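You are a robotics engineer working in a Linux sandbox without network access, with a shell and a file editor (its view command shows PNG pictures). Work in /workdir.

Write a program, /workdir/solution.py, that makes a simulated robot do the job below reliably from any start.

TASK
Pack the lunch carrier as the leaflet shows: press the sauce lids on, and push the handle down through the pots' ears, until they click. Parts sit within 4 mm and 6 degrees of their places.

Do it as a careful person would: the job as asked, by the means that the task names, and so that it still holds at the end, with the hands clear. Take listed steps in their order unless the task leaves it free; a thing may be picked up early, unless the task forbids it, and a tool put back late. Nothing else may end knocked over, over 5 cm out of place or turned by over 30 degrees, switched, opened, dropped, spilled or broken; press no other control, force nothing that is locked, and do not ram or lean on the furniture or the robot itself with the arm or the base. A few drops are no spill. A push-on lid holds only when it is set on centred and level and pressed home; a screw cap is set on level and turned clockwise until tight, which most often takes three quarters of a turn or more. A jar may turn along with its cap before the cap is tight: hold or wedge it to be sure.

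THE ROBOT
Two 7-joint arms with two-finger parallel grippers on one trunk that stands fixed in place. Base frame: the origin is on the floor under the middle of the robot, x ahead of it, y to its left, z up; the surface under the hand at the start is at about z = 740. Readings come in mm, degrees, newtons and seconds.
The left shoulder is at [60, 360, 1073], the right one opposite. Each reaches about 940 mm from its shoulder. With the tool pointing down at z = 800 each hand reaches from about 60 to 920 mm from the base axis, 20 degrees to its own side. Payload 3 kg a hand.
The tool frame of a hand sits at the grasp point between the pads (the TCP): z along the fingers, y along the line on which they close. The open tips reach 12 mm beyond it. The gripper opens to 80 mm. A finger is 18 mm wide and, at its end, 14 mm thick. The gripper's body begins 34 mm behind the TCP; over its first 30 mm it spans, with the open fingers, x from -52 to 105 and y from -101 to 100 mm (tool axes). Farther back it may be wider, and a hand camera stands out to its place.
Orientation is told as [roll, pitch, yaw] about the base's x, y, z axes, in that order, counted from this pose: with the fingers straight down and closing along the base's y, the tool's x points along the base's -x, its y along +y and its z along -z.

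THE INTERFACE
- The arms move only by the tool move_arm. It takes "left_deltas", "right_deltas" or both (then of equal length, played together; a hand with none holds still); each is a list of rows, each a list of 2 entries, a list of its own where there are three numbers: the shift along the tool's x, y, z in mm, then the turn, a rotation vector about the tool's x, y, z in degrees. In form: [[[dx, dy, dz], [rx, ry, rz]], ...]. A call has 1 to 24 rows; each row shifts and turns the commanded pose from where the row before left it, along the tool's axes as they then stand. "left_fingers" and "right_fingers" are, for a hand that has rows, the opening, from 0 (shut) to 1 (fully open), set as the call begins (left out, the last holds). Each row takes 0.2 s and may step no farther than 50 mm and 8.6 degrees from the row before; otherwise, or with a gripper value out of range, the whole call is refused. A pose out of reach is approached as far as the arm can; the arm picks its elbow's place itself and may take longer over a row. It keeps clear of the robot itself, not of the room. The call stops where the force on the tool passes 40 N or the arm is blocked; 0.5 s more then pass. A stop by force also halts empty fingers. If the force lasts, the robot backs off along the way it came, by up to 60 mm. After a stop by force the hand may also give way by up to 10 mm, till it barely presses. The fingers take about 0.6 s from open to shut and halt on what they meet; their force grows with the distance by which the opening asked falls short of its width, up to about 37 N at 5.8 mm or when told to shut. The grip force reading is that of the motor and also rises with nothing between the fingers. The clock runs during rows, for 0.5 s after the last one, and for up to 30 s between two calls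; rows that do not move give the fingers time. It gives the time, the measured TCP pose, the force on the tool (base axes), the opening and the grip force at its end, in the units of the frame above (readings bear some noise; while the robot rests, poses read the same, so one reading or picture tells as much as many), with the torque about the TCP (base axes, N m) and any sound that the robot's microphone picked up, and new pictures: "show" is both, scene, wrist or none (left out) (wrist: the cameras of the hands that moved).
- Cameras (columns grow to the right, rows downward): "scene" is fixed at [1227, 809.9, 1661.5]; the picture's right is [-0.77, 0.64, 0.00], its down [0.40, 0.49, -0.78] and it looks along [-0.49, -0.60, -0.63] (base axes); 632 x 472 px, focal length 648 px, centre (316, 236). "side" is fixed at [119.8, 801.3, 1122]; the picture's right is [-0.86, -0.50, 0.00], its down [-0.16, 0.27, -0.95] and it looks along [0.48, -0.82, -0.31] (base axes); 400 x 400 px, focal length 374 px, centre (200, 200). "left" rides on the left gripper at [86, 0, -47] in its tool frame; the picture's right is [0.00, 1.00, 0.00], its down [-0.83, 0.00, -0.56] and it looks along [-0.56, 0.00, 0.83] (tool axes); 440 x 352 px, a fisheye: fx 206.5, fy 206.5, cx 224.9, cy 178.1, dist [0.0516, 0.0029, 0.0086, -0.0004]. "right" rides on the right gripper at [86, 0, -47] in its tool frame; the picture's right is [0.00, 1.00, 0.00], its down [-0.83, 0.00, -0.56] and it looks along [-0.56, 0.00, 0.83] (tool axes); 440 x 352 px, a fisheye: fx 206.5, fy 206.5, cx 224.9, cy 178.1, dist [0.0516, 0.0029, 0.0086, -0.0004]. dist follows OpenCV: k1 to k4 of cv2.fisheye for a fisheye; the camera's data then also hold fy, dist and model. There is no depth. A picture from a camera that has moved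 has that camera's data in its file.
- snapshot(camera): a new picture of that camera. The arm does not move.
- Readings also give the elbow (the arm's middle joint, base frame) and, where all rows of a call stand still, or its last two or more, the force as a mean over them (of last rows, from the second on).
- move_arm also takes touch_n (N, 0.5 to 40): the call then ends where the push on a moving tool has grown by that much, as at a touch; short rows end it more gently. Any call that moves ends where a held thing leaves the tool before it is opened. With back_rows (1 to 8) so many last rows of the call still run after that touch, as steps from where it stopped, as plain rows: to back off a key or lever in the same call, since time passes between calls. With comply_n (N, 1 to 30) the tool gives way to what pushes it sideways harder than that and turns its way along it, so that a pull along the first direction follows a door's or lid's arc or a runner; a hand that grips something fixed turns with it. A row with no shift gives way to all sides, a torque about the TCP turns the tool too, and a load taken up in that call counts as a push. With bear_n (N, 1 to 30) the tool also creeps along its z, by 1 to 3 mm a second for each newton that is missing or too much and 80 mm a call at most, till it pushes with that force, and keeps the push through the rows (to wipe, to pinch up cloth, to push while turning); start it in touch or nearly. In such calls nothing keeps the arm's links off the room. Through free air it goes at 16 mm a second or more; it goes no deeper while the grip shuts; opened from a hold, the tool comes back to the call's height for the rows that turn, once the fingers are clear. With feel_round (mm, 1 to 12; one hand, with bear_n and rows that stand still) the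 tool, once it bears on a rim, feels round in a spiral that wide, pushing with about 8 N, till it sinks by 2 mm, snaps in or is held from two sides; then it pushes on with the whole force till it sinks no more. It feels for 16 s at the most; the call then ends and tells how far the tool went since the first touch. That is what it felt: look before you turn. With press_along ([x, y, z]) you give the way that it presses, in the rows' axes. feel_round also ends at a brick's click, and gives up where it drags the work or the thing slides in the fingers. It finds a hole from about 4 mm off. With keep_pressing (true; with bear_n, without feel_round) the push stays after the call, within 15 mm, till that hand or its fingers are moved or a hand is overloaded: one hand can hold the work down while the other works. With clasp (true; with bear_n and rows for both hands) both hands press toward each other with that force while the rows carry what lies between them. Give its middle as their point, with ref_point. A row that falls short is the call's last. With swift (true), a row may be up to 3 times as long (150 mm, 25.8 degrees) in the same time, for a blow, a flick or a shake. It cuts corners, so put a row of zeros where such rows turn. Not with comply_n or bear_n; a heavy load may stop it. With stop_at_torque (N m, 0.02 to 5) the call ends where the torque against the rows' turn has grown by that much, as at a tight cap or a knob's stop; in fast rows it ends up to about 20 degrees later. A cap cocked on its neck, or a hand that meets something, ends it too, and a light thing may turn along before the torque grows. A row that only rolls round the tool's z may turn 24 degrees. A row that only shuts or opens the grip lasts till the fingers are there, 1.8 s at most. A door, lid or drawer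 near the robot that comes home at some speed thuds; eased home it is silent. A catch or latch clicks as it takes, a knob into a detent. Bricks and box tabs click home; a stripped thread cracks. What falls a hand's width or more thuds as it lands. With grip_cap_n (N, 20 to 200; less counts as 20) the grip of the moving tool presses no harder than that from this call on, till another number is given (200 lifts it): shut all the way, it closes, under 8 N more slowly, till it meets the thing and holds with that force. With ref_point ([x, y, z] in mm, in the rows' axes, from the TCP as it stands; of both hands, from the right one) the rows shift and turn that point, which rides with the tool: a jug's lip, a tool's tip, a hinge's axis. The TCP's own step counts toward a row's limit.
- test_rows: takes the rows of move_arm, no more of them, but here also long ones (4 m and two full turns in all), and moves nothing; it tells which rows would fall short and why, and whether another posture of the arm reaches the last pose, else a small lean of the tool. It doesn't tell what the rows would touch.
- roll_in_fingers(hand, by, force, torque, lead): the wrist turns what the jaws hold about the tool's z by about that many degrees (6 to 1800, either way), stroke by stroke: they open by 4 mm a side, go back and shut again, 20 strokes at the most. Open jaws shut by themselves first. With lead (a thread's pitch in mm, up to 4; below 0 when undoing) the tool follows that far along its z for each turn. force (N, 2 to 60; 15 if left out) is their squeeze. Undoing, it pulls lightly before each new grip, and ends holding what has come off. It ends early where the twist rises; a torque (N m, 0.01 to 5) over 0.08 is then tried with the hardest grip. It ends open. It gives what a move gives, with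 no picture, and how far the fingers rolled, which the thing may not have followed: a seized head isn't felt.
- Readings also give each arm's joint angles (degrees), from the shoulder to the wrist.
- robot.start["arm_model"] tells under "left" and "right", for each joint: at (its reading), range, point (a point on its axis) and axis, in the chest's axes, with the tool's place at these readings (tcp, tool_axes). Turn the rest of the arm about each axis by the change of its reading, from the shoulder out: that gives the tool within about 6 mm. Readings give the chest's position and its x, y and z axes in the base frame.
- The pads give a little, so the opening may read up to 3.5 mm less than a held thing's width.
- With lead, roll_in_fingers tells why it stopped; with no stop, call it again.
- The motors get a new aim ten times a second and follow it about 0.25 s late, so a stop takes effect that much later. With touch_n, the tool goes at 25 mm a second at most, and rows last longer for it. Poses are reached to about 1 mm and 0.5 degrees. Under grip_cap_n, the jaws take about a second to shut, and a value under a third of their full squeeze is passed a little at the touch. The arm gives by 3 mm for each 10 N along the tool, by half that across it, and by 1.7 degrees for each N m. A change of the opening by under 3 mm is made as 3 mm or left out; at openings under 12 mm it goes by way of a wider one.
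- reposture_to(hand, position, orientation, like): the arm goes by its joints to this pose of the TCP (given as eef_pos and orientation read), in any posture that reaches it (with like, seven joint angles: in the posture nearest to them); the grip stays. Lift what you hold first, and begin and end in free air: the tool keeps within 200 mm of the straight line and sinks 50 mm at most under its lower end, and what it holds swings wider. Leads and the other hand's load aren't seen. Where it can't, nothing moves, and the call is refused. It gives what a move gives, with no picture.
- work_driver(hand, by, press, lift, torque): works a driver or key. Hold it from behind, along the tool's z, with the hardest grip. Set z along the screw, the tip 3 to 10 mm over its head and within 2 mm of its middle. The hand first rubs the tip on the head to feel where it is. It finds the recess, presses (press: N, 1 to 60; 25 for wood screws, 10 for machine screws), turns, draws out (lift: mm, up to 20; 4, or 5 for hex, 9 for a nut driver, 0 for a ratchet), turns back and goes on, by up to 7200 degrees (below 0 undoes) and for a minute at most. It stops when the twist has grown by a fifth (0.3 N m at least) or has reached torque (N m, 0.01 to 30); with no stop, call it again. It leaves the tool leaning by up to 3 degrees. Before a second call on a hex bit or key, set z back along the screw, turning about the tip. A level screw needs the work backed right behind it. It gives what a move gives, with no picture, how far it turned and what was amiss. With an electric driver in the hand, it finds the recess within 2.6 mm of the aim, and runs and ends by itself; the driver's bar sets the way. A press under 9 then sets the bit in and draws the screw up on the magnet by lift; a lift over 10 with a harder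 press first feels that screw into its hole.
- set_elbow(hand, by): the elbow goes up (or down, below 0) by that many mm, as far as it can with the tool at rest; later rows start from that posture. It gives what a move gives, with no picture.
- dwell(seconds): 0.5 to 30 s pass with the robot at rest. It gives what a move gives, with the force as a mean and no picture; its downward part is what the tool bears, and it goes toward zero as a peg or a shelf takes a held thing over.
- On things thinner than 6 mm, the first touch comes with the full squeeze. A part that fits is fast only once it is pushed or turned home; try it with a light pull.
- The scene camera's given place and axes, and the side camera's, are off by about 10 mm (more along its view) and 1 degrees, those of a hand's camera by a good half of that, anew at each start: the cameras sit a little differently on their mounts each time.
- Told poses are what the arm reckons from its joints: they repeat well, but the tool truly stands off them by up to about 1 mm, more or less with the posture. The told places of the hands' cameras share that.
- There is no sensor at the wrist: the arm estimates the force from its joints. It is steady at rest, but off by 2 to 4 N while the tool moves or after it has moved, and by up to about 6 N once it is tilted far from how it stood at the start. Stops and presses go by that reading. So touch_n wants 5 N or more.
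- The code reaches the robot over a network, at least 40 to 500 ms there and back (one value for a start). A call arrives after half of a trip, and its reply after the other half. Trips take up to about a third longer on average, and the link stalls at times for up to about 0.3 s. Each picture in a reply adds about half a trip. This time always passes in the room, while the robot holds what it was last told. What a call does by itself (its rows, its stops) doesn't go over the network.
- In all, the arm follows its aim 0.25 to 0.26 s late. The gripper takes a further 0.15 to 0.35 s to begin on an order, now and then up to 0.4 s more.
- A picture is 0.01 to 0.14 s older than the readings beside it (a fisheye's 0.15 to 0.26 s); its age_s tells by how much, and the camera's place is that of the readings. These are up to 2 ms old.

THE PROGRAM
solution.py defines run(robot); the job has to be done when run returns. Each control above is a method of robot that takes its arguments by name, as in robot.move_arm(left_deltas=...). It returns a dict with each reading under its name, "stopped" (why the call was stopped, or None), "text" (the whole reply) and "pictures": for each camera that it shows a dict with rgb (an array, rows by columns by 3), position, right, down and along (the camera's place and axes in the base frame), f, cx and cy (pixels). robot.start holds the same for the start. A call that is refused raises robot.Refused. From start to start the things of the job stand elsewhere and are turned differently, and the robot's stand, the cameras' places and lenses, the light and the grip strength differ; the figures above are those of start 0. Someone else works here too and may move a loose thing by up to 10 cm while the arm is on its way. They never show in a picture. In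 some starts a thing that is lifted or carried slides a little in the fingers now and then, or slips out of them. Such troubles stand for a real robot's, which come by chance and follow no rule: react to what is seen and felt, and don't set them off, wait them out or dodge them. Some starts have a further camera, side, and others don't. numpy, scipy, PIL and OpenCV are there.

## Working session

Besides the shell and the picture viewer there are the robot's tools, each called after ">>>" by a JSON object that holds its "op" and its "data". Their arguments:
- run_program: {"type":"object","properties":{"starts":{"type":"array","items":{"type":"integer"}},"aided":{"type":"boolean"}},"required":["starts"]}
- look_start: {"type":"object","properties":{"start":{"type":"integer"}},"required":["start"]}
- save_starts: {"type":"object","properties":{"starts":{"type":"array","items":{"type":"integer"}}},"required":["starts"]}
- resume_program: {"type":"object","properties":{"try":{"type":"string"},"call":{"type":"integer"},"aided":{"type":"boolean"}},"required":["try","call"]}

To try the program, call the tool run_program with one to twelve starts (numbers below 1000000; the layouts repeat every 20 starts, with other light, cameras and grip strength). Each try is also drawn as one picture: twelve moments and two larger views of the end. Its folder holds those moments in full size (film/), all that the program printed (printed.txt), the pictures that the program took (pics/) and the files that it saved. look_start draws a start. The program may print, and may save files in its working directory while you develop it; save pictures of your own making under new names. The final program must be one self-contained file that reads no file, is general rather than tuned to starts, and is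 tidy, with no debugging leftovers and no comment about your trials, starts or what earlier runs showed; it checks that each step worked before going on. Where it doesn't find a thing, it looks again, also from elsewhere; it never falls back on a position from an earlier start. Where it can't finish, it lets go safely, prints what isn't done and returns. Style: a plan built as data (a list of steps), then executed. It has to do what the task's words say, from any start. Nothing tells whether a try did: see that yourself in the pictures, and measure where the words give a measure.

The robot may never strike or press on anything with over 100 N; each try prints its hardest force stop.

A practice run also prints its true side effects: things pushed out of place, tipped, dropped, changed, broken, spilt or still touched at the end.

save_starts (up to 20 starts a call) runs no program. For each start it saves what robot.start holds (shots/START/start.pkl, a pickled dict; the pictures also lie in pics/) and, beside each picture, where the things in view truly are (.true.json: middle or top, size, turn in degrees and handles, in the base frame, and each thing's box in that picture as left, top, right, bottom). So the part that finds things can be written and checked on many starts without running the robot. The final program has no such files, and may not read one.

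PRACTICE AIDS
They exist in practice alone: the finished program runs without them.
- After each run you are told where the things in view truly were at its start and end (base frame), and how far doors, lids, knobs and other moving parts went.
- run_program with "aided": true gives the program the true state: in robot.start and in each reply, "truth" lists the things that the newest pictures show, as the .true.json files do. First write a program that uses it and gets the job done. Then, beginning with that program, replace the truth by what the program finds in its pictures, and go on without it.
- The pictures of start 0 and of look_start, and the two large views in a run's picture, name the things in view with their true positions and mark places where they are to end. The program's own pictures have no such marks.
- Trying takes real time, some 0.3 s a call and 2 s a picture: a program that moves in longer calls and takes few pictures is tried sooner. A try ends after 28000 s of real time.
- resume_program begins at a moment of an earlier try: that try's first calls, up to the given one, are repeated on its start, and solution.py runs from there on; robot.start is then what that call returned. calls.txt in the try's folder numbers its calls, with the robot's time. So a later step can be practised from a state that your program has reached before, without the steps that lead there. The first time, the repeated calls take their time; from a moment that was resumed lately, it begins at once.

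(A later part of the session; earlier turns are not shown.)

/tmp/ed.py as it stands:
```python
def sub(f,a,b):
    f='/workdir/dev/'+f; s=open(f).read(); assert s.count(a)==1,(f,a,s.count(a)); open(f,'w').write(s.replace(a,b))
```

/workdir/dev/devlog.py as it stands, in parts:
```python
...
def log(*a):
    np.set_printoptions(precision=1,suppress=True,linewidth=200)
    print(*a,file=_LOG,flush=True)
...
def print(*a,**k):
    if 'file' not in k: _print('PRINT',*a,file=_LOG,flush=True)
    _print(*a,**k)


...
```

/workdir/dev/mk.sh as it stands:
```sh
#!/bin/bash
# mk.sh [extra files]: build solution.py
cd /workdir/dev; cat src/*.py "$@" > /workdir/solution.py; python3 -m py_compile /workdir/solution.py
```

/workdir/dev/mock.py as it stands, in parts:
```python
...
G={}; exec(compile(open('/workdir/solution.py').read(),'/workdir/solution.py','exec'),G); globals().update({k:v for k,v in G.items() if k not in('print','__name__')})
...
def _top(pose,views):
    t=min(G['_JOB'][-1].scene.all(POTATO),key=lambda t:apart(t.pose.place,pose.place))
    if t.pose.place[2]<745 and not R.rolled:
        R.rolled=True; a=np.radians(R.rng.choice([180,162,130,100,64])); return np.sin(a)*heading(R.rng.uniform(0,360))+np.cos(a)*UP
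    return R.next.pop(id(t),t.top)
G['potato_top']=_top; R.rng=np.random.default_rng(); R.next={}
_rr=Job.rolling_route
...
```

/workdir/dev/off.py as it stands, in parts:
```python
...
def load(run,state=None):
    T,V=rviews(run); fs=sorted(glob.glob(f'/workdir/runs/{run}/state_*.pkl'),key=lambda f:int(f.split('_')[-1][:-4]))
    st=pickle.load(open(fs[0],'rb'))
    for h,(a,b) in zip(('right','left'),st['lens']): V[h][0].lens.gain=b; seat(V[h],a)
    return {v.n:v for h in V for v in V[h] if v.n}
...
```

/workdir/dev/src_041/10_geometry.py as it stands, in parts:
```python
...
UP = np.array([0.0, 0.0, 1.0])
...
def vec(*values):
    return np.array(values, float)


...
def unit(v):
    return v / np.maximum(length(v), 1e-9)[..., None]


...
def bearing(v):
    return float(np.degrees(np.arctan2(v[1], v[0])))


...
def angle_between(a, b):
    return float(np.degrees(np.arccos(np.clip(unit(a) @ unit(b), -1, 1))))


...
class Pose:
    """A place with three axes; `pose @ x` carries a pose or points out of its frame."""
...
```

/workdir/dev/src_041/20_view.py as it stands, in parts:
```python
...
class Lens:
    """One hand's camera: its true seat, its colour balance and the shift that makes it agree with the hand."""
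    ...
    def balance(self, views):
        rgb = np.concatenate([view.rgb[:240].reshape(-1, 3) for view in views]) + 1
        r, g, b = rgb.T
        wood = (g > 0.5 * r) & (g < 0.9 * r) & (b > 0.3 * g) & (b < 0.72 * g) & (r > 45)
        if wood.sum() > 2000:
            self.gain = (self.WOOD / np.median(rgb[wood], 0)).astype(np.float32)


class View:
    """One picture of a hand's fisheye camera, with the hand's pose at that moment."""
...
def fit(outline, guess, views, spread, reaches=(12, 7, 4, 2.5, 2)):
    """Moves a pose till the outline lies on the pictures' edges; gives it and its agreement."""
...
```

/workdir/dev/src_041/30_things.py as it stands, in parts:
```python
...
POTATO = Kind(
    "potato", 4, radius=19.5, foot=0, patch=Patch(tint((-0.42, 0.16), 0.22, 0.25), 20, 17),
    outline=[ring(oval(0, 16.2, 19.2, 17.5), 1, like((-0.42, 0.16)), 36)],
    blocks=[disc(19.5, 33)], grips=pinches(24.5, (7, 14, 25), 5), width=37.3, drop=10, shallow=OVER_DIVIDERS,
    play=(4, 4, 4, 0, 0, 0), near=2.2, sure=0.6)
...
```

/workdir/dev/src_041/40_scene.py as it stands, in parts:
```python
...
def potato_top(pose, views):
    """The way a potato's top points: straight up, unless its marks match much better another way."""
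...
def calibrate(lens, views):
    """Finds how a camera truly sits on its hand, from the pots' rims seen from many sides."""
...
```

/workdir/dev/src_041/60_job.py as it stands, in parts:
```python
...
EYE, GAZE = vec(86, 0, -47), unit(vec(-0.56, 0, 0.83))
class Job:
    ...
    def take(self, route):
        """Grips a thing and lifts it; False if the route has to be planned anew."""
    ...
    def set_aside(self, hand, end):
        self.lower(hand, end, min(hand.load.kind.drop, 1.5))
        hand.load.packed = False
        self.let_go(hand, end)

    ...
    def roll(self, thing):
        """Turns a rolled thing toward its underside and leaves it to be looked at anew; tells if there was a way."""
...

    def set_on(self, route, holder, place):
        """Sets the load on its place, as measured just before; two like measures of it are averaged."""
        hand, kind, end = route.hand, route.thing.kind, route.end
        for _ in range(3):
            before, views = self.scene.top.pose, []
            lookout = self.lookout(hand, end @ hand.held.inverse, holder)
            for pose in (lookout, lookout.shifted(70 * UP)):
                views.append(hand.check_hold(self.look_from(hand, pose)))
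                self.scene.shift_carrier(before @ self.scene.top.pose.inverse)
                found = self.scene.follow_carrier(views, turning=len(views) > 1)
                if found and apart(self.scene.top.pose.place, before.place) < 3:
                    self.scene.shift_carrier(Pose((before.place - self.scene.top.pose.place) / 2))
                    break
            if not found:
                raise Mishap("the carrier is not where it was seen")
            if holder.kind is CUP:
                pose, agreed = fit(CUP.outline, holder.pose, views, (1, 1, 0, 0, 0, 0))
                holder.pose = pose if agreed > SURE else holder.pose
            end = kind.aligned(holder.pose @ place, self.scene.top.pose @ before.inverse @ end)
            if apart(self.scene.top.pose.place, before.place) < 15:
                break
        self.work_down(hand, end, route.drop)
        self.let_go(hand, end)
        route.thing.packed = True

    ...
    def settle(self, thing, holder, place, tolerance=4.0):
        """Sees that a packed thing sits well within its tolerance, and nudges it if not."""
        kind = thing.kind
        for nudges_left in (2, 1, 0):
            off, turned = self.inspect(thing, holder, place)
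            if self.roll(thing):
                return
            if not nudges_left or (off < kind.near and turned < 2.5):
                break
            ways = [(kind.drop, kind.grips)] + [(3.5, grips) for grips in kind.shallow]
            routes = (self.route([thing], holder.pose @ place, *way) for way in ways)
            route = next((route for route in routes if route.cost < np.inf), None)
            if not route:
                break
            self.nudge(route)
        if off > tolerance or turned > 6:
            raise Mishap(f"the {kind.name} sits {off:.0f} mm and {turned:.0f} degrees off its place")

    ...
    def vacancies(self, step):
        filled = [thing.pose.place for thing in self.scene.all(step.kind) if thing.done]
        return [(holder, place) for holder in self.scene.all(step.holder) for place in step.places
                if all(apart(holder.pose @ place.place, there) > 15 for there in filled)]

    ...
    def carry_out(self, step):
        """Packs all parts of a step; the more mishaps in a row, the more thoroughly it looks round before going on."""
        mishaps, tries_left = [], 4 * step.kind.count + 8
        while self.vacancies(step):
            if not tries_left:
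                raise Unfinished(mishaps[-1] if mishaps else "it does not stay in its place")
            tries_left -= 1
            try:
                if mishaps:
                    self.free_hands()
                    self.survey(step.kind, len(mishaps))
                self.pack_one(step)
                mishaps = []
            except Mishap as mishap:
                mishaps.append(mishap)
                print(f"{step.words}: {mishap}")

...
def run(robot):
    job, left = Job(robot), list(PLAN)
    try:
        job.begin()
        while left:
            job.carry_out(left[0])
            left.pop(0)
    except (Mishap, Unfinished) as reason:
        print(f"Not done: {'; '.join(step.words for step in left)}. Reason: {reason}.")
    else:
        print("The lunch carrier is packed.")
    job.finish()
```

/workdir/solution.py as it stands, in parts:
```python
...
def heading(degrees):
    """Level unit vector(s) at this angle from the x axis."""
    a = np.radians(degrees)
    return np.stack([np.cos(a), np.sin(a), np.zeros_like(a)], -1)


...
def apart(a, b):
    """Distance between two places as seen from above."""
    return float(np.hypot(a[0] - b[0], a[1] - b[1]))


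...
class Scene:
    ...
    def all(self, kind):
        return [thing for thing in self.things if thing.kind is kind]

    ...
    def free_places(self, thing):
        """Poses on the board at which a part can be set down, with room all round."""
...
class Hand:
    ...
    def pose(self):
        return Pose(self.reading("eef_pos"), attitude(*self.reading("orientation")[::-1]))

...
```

View /workdir/v/p1306.png

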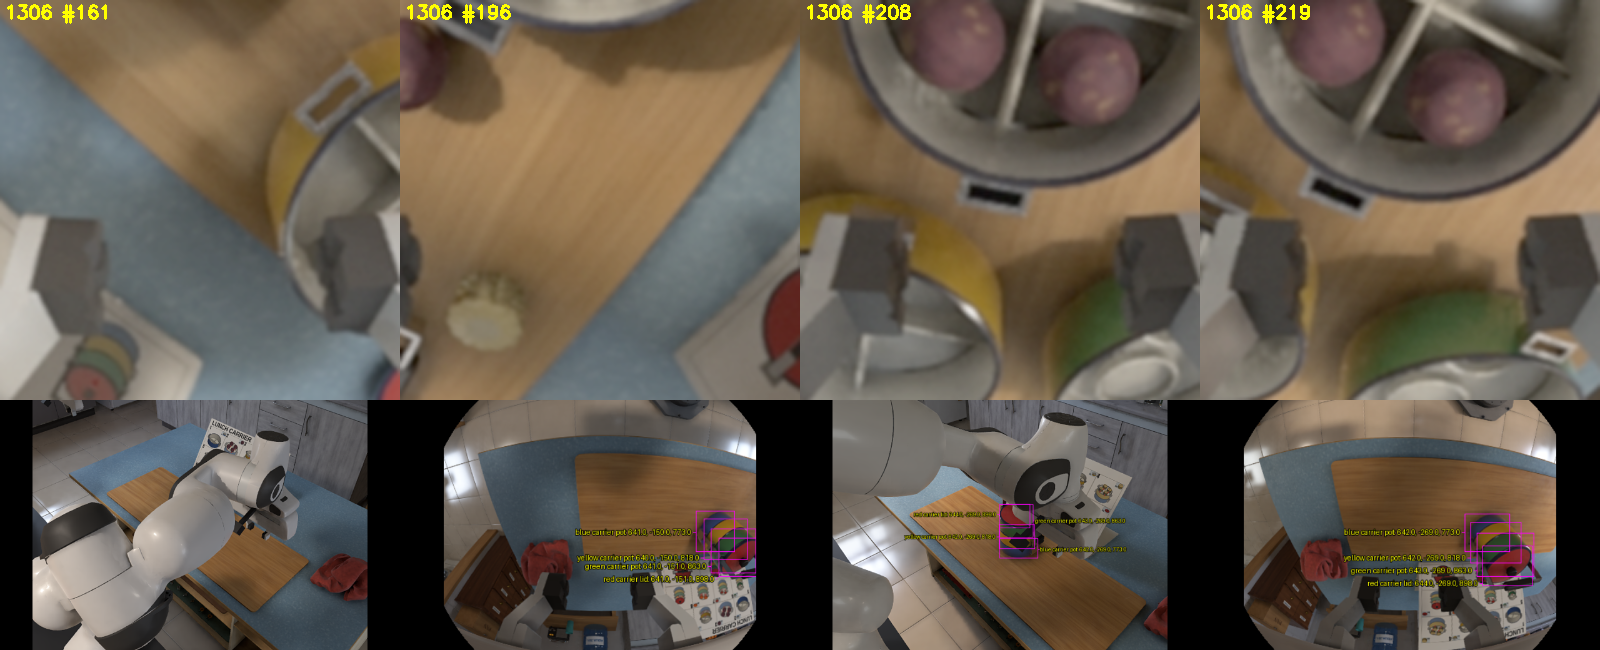

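```bash
cd /workdir/dev; sed -n '/^class Lens/,/^    def project/p' src/20_view.py | head -60; cat ../runs/041_start1306/pics/161_right.json | cut -c1-500; cat > t_1306.py <<'E'
from off import *
R='/workdir/runs/041_start1306/pics/'
L=Lens()
def V(n):
    j=json.load(open(R+f'{n:03d}_right.json')); j['rgb']=cv2.imread(R+f'{n:03d}_right.png')[...,::-1].copy()
    r,d,a=(unit(vec(*j[k])) for k in ('right','down','along'))
    M=np.stack([r,d,a],1)@np.linalg.inv(np.stack([vec(0,1,0),unit(vec(-.83,0,-.56)),unit(vec(-.56,0,.83))],1))
    u,_,w=np.linalg.svd(M); M=u@w
    return View(j,Pose(vec(*j['position'])-M@EYE,M),45,L)
cal=[V(n) for n in (4,6,9,12,14,17,19,22,24)]; L.balance(cal[:3]); print(calibrate(L,cal),L.seat)
def top(ns,xy,z):
    vs=[V(n) for n in ns]; p,a=fit(POTATO.outline,Pose((*xy,z)),vs,(12,12,0,0,0,0),(12,8,5,3,2)); t=potato_top(p,vs)
    print(ns,p.place,round(a,2),'tilt',round(angle_between(t,UP)),'toward',round(bearing(t)))
top([104,107],(628,-363),748); top([124,127],(500,-520),748); top([144,147],(500,-520),748)
for n in (161,196,208,219):
    top([n],(670,-122) if n==161 else (674,-126),752.5)
    if n>161: top([n],(665,-172) if n<210 else (677,-177),752.5)
E
timeout 120 python3 t_1306.py
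```

```text
class Lens:
    """One hand's camera: its true seat, its colour balance and the shift that makes it agree with the hand."""

    WOOD = vec(140, 104, 69)

    def __init__(self):
        self.seat, self.shift = np.zeros(6), np.zeros(3)
        self.gain = np.ones(3, np.float32)

    def balance(self, views):
        rgb = np.concatenate([view.rgb[:240].reshape(-1, 3) for view in views]) + 1
        r, g, b = rgb.T
        wood = (g > 0.5 * r) & (g < 0.9 * r) & (b > 0.3 * g) & (b < 0.72 * g) & (r > 45)
        if wood.sum() > 2000:
            self.gain = (self.WOOD / np.median(rgb[wood], 0)).astype(np.float32)


class View:
    """One picture of a hand's fisheye camera, with the hand's pose at that moment."""

    def __init__(self, picture, hand_pose, gap, lens):
        self.hand_pose, self.gap, self.lens = hand_pose, gap, lens
        self.rgb = cv2.GaussianBlur(picture["rgb"].astype(np.float32), (0, 0), 0.7)
        u, _, vt = np.linalg.svd(np.stack([picture[key] for key in ("right", "down", "along")], 1))
        self.told = Pose(picture["position"], u @ vt)
        self.focal = vec(picture["f"], picture["fy"])
        self.centre = vec(picture["cx"], picture["cy"])
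        self.bend = np.append(np.array(picture["dist"], float)[::-1], 1.0)
        self.covered = np.zeros(self.rgb.shape[:2], np.uint8)
        self.reseat()

    def reseat(self):
        self.camera = self.told.nudged(self.lens.seat).shifted(self.lens.shift)

    def at(self, hand_pose):
        """The same view with the hand elsewhere; at Pose() places count in the tool's frame."""
        view = copy.copy(self)
        view.camera, view.hand_pose = hand_pose @ self.hand_pose.inverse @ self.camera, hand_pose
        return view

    def behind(self, blocks):
        """The same view, without the parts of the picture that these blocks cover."""
        view = copy.copy(self)
        view.covered = np.zeros_like(self.covered)
        for block in blocks:
            cv2.fillConvexPoly(view.covered, cv2.convexHull(self.project(block.points).astype(np.int32)), 1)
        view.covered = cv2.dilate(view.covered, np.ones((9, 9)))
        return view

    def project(self, points):
{"position": [669.5, -121.9, 947.4], "right": [-0.7054, 0.7088, 0.0028], "down": [0.6807, 0.6764, 0.2815], "along": [0.1976, 0.2004, -0.9595], "f": 206.5, "cx": 224.9, "cy": 178.1, "fy": 206.5, "dist": [0.0516, 0.0029, 0.0086, -0.0004], "model": "fisheye", "age_s": 0.224}
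True [-3.16  3.02  7.02 -0.24  0.42  0.25]
[104, 107] [ 624.37 -368.92  748.  ] 0.03 tilt 99 toward -113
[124, 127] [ 504.93 -503.29  748.  ] 0.19 tilt 58 toward 93
[144, 147] [ 500.44 -515.33  748.  ] 0.08 tilt 0 toward 0
[161] [ 668.56 -122.64  752.5 ] 0.74 tilt 66 toward -115
[196] [ 668.41 -122.4   752.5 ] 0.88 tilt 62 toward -122
[196] [ 661.52 -168.89  752.5 ] 0.79 tilt 60 toward 80
[208] [ 674.04 -123.51  752.5 ] 0.85 tilt 66 toward -115
[208] [ 670.23 -175.26  752.5 ] 0.77 tilt 64 toward 87
[219] [ 675.64 -123.13  752.5 ] 0.81 tilt 66 toward -115
[219] [ 678.59 -175.77  752.5 ] 0.84 tilt 64 toward 87
```

```bash
cd /workdir; python3 - <<'E'
import glob,re,collections
C=collections.Counter(); odd=[]
for f in sorted(glob.glob('runs/0[234]*_start*/log.txt')):
    if int(f[5:8])<29: continue
    tag=''
    for l in open(f):
        if l.startswith('TAG'): tag=l.split()[1]
        m=re.match(r'TOP tilt (\d+).*?(?:true-est \[(.*?)\] tilt (\d+))?$',l.strip())
        if m and tag=='inspect':
            flag=int(m[1])>15; t=None if m[3] is None else int(m[3])
            C[(flag,'no truth' if t is None else 'rolled' if t>15 else 'level')]+=1
            if flag or (t or 0)>15: odd.append((f[5:18],m[1],t))
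print(C); print(odd)
E
cd dev; cat > /tmp/e42.py <<'E'
import sys; sys.path.insert(0,'/tmp')
from ed import sub
sub('src/60_job.py','''    def set_on(self, route, holder, place):
''','''    def lift_out(self, thing):
        """Sets a rolled thing from the carrier on the board, where it can be turned; tells if there was a way."""
        if not (thing.rolled and self.rolls_left):
            return False
        places = sorted(self.scene.free_places(thing), key=lambda pose: apart(pose.place, thing.pose.place))
        routes = (self.route([thing], place, 0, grips) for grips in thing.kind.shallow for place in places[:30:5])
        route = next((route for route in routes if route.cost < np.inf), None)
        if not route:
            return False
        self.rolls_left, thing.top = self.rolls_left - 1, UP
        self.take(route)
        self.set_aside(route.hand, route.end)
        return True

    def set_on(self, route, holder, place):
''')
sub('src/60_job.py','''            if self.roll(thing):
                return
            if not nudges_left''','''            if self.roll(thing) or self.lift_out(thing):
                return
            if not nudges_left''')
sub('src/60_job.py','''        mishaps, tries_left = [], 4 * step.kind.count + 8
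        while self.vacancies(step):
            if not tries_left:
''','''        mishaps, tries_left = [], 8 * step.kind.count + 4
        while self.vacancies(step):
            if not tries_left or len(mishaps) > 7:
''')
sub('src/60_job.py','''        print("The lunch carrier is packed.")
''','''        rolled = [f"a {thing.kind.name} lies rolled over" for thing in job.scene.things if thing.rolled]
        print(f"Not done: {'; '.join(rolled)}. All else is packed." if rolled else "The lunch carrier is packed.")
''')
E
python3 /tmp/e42.py; awk 'length>120{print FILENAME": "FNR}' src/*.py
python3 - <<'E'
s=open('/workdir/dev/mock.py').read()
s=s.replace("    return R.next.pop(id(t),t.top)","    if t.packed and id(t) not in R.seen and sum(p.done for p in G['_JOB'][-1].scene.all(POTATO))>=2:\n        R.seen.add(id(t)); R.next[id(t)]=np.sin(1.13)*heading(R.rng.uniform(0,360))+np.cos(1.13)*UP; R.out.append('INPOT'); return R.next[id(t)]\n    return R.next.pop(id(t),t.top)").replace("R.next={}","R.next={}; R.seen=set()")
open('/workdir/dev/mock2.py','w').write(s)
E
cp /workdir/solution.py /tmp/keep.py; ./mk.sh devlog.py; (timeout 100 python3 mock2.py 6 9 > /tmp/a.txt 2>&1 & timeout 100 python3 mock2.py 19 8 > /tmp/b.txt 2>&1; wait); cut -c1-420 /tmp/a.txt /tmp/b.txt; cp final_041.py /workdir/solution.py
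```

```text
Counter({(False, 'level'): 262, (True, 'rolled'): 1})
[('039_start1244', '54', 49)]
The lunch carrier is packed.
6 34s sim 908 calls 422 poR29/7 poR35/7 poR35/7 INPOT <65>65 poR80/7 poR33/7 <65>25 poR59/0 poR33/7 <25>0 poR22/25 poR32/7 poR41/7 INPOT <65>65 poR88/7 poR39/7 <65>25 poR59/0 poR38/7 <25>0 poR22/25 poR37/7 yeR4/0 coR28/7 coR33/7 coR34/7 coR38/7 grR3/0 saR18/5 saR20/10 liR27/0 liL30/0 reL14/0 haR27/55 []
The lunch carrier is packed.
9 31s sim 985 calls 449 poR30/7 poR35/7 poR36/7 INPOT <65>65 poR81/7 poR33/7 <65>12 poR42/28 poR32/7 poR46/7 <130>95 poR128/40 poR38/7 <95>42 poR67/28 poR38/7 <42>2 poR24/28 poR38/7 INPOT <65>65 poR88/7 poR38/7 <65>12 poR43/28 poR38/7 yeR6/0 coR29/7 coR33/7 coR33/7 coR41/7 grR3/0 saL14/10 saL16/5 liL29/0 liL32/0 liL25/0 reL10/0 haR27/55 []
The lunch carrier is packed.
19 42s sim 1025 calls 478 poR31/7 poR35/7 poR34/7 INPOT <65>65 poR81/7 poR34/7 <65>28 poR56/14 poR32/7 <28>0 poR20/28 poR32/7 poR39/14 <64>64 poR105/25 poR37/7 <64>1 poR27/40 poR37/7 INPOT <65>65 poR89/7 poR40/7 <65>28 poR56/14 poR37/7 <28>0 poR20/28 poR37/7 yeR3/0 coR28/7 coR33/7 coR33/7 coR38/7 grR2/0 saR17/5 saR17/10 liR27/0 liR29/0 liR21/0 reL7/0 reR7/0 haR30/55 []
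The lunch carrier is packed.
8 38s sim 1037 calls 480 poR29/7 poR34/7 poR38/7 INPOT <65>65 poR81/7 poR34/7 <65>17 poR52/28 poR32/7 <17>3 poR22/0 poR32/7 poR46/7 <64>27 poR62/0 poR38/7 <27>1 poR21/12 poR37/7 INPOT <65>65 poR89/7 poR40/7 <65>17 poR52/28 poR37/7 <17>3 poR22/0 poR37/7 yeR3/0 coR28/7 coR33/7 coR34/7 coR39/7 grR2/0 saR14/5 saR15/10 liR26/0 liR27/0 liR21/0 reL8/0 reR7/0 haR31/55 ["hit blue pot -1 with potato in ['seize', 'feel', 'send'
```

```bash
cd /workdir/dev; ./mk.sh; cp /workdir/solution.py final_042.py; cp -r src src_042; diff final_041.py final_042.py | grep -c '^[<>]'; grep -c -E "pickle|truth|INJECT|open\(" /workdir/solution.py
```

```text
23
0
```

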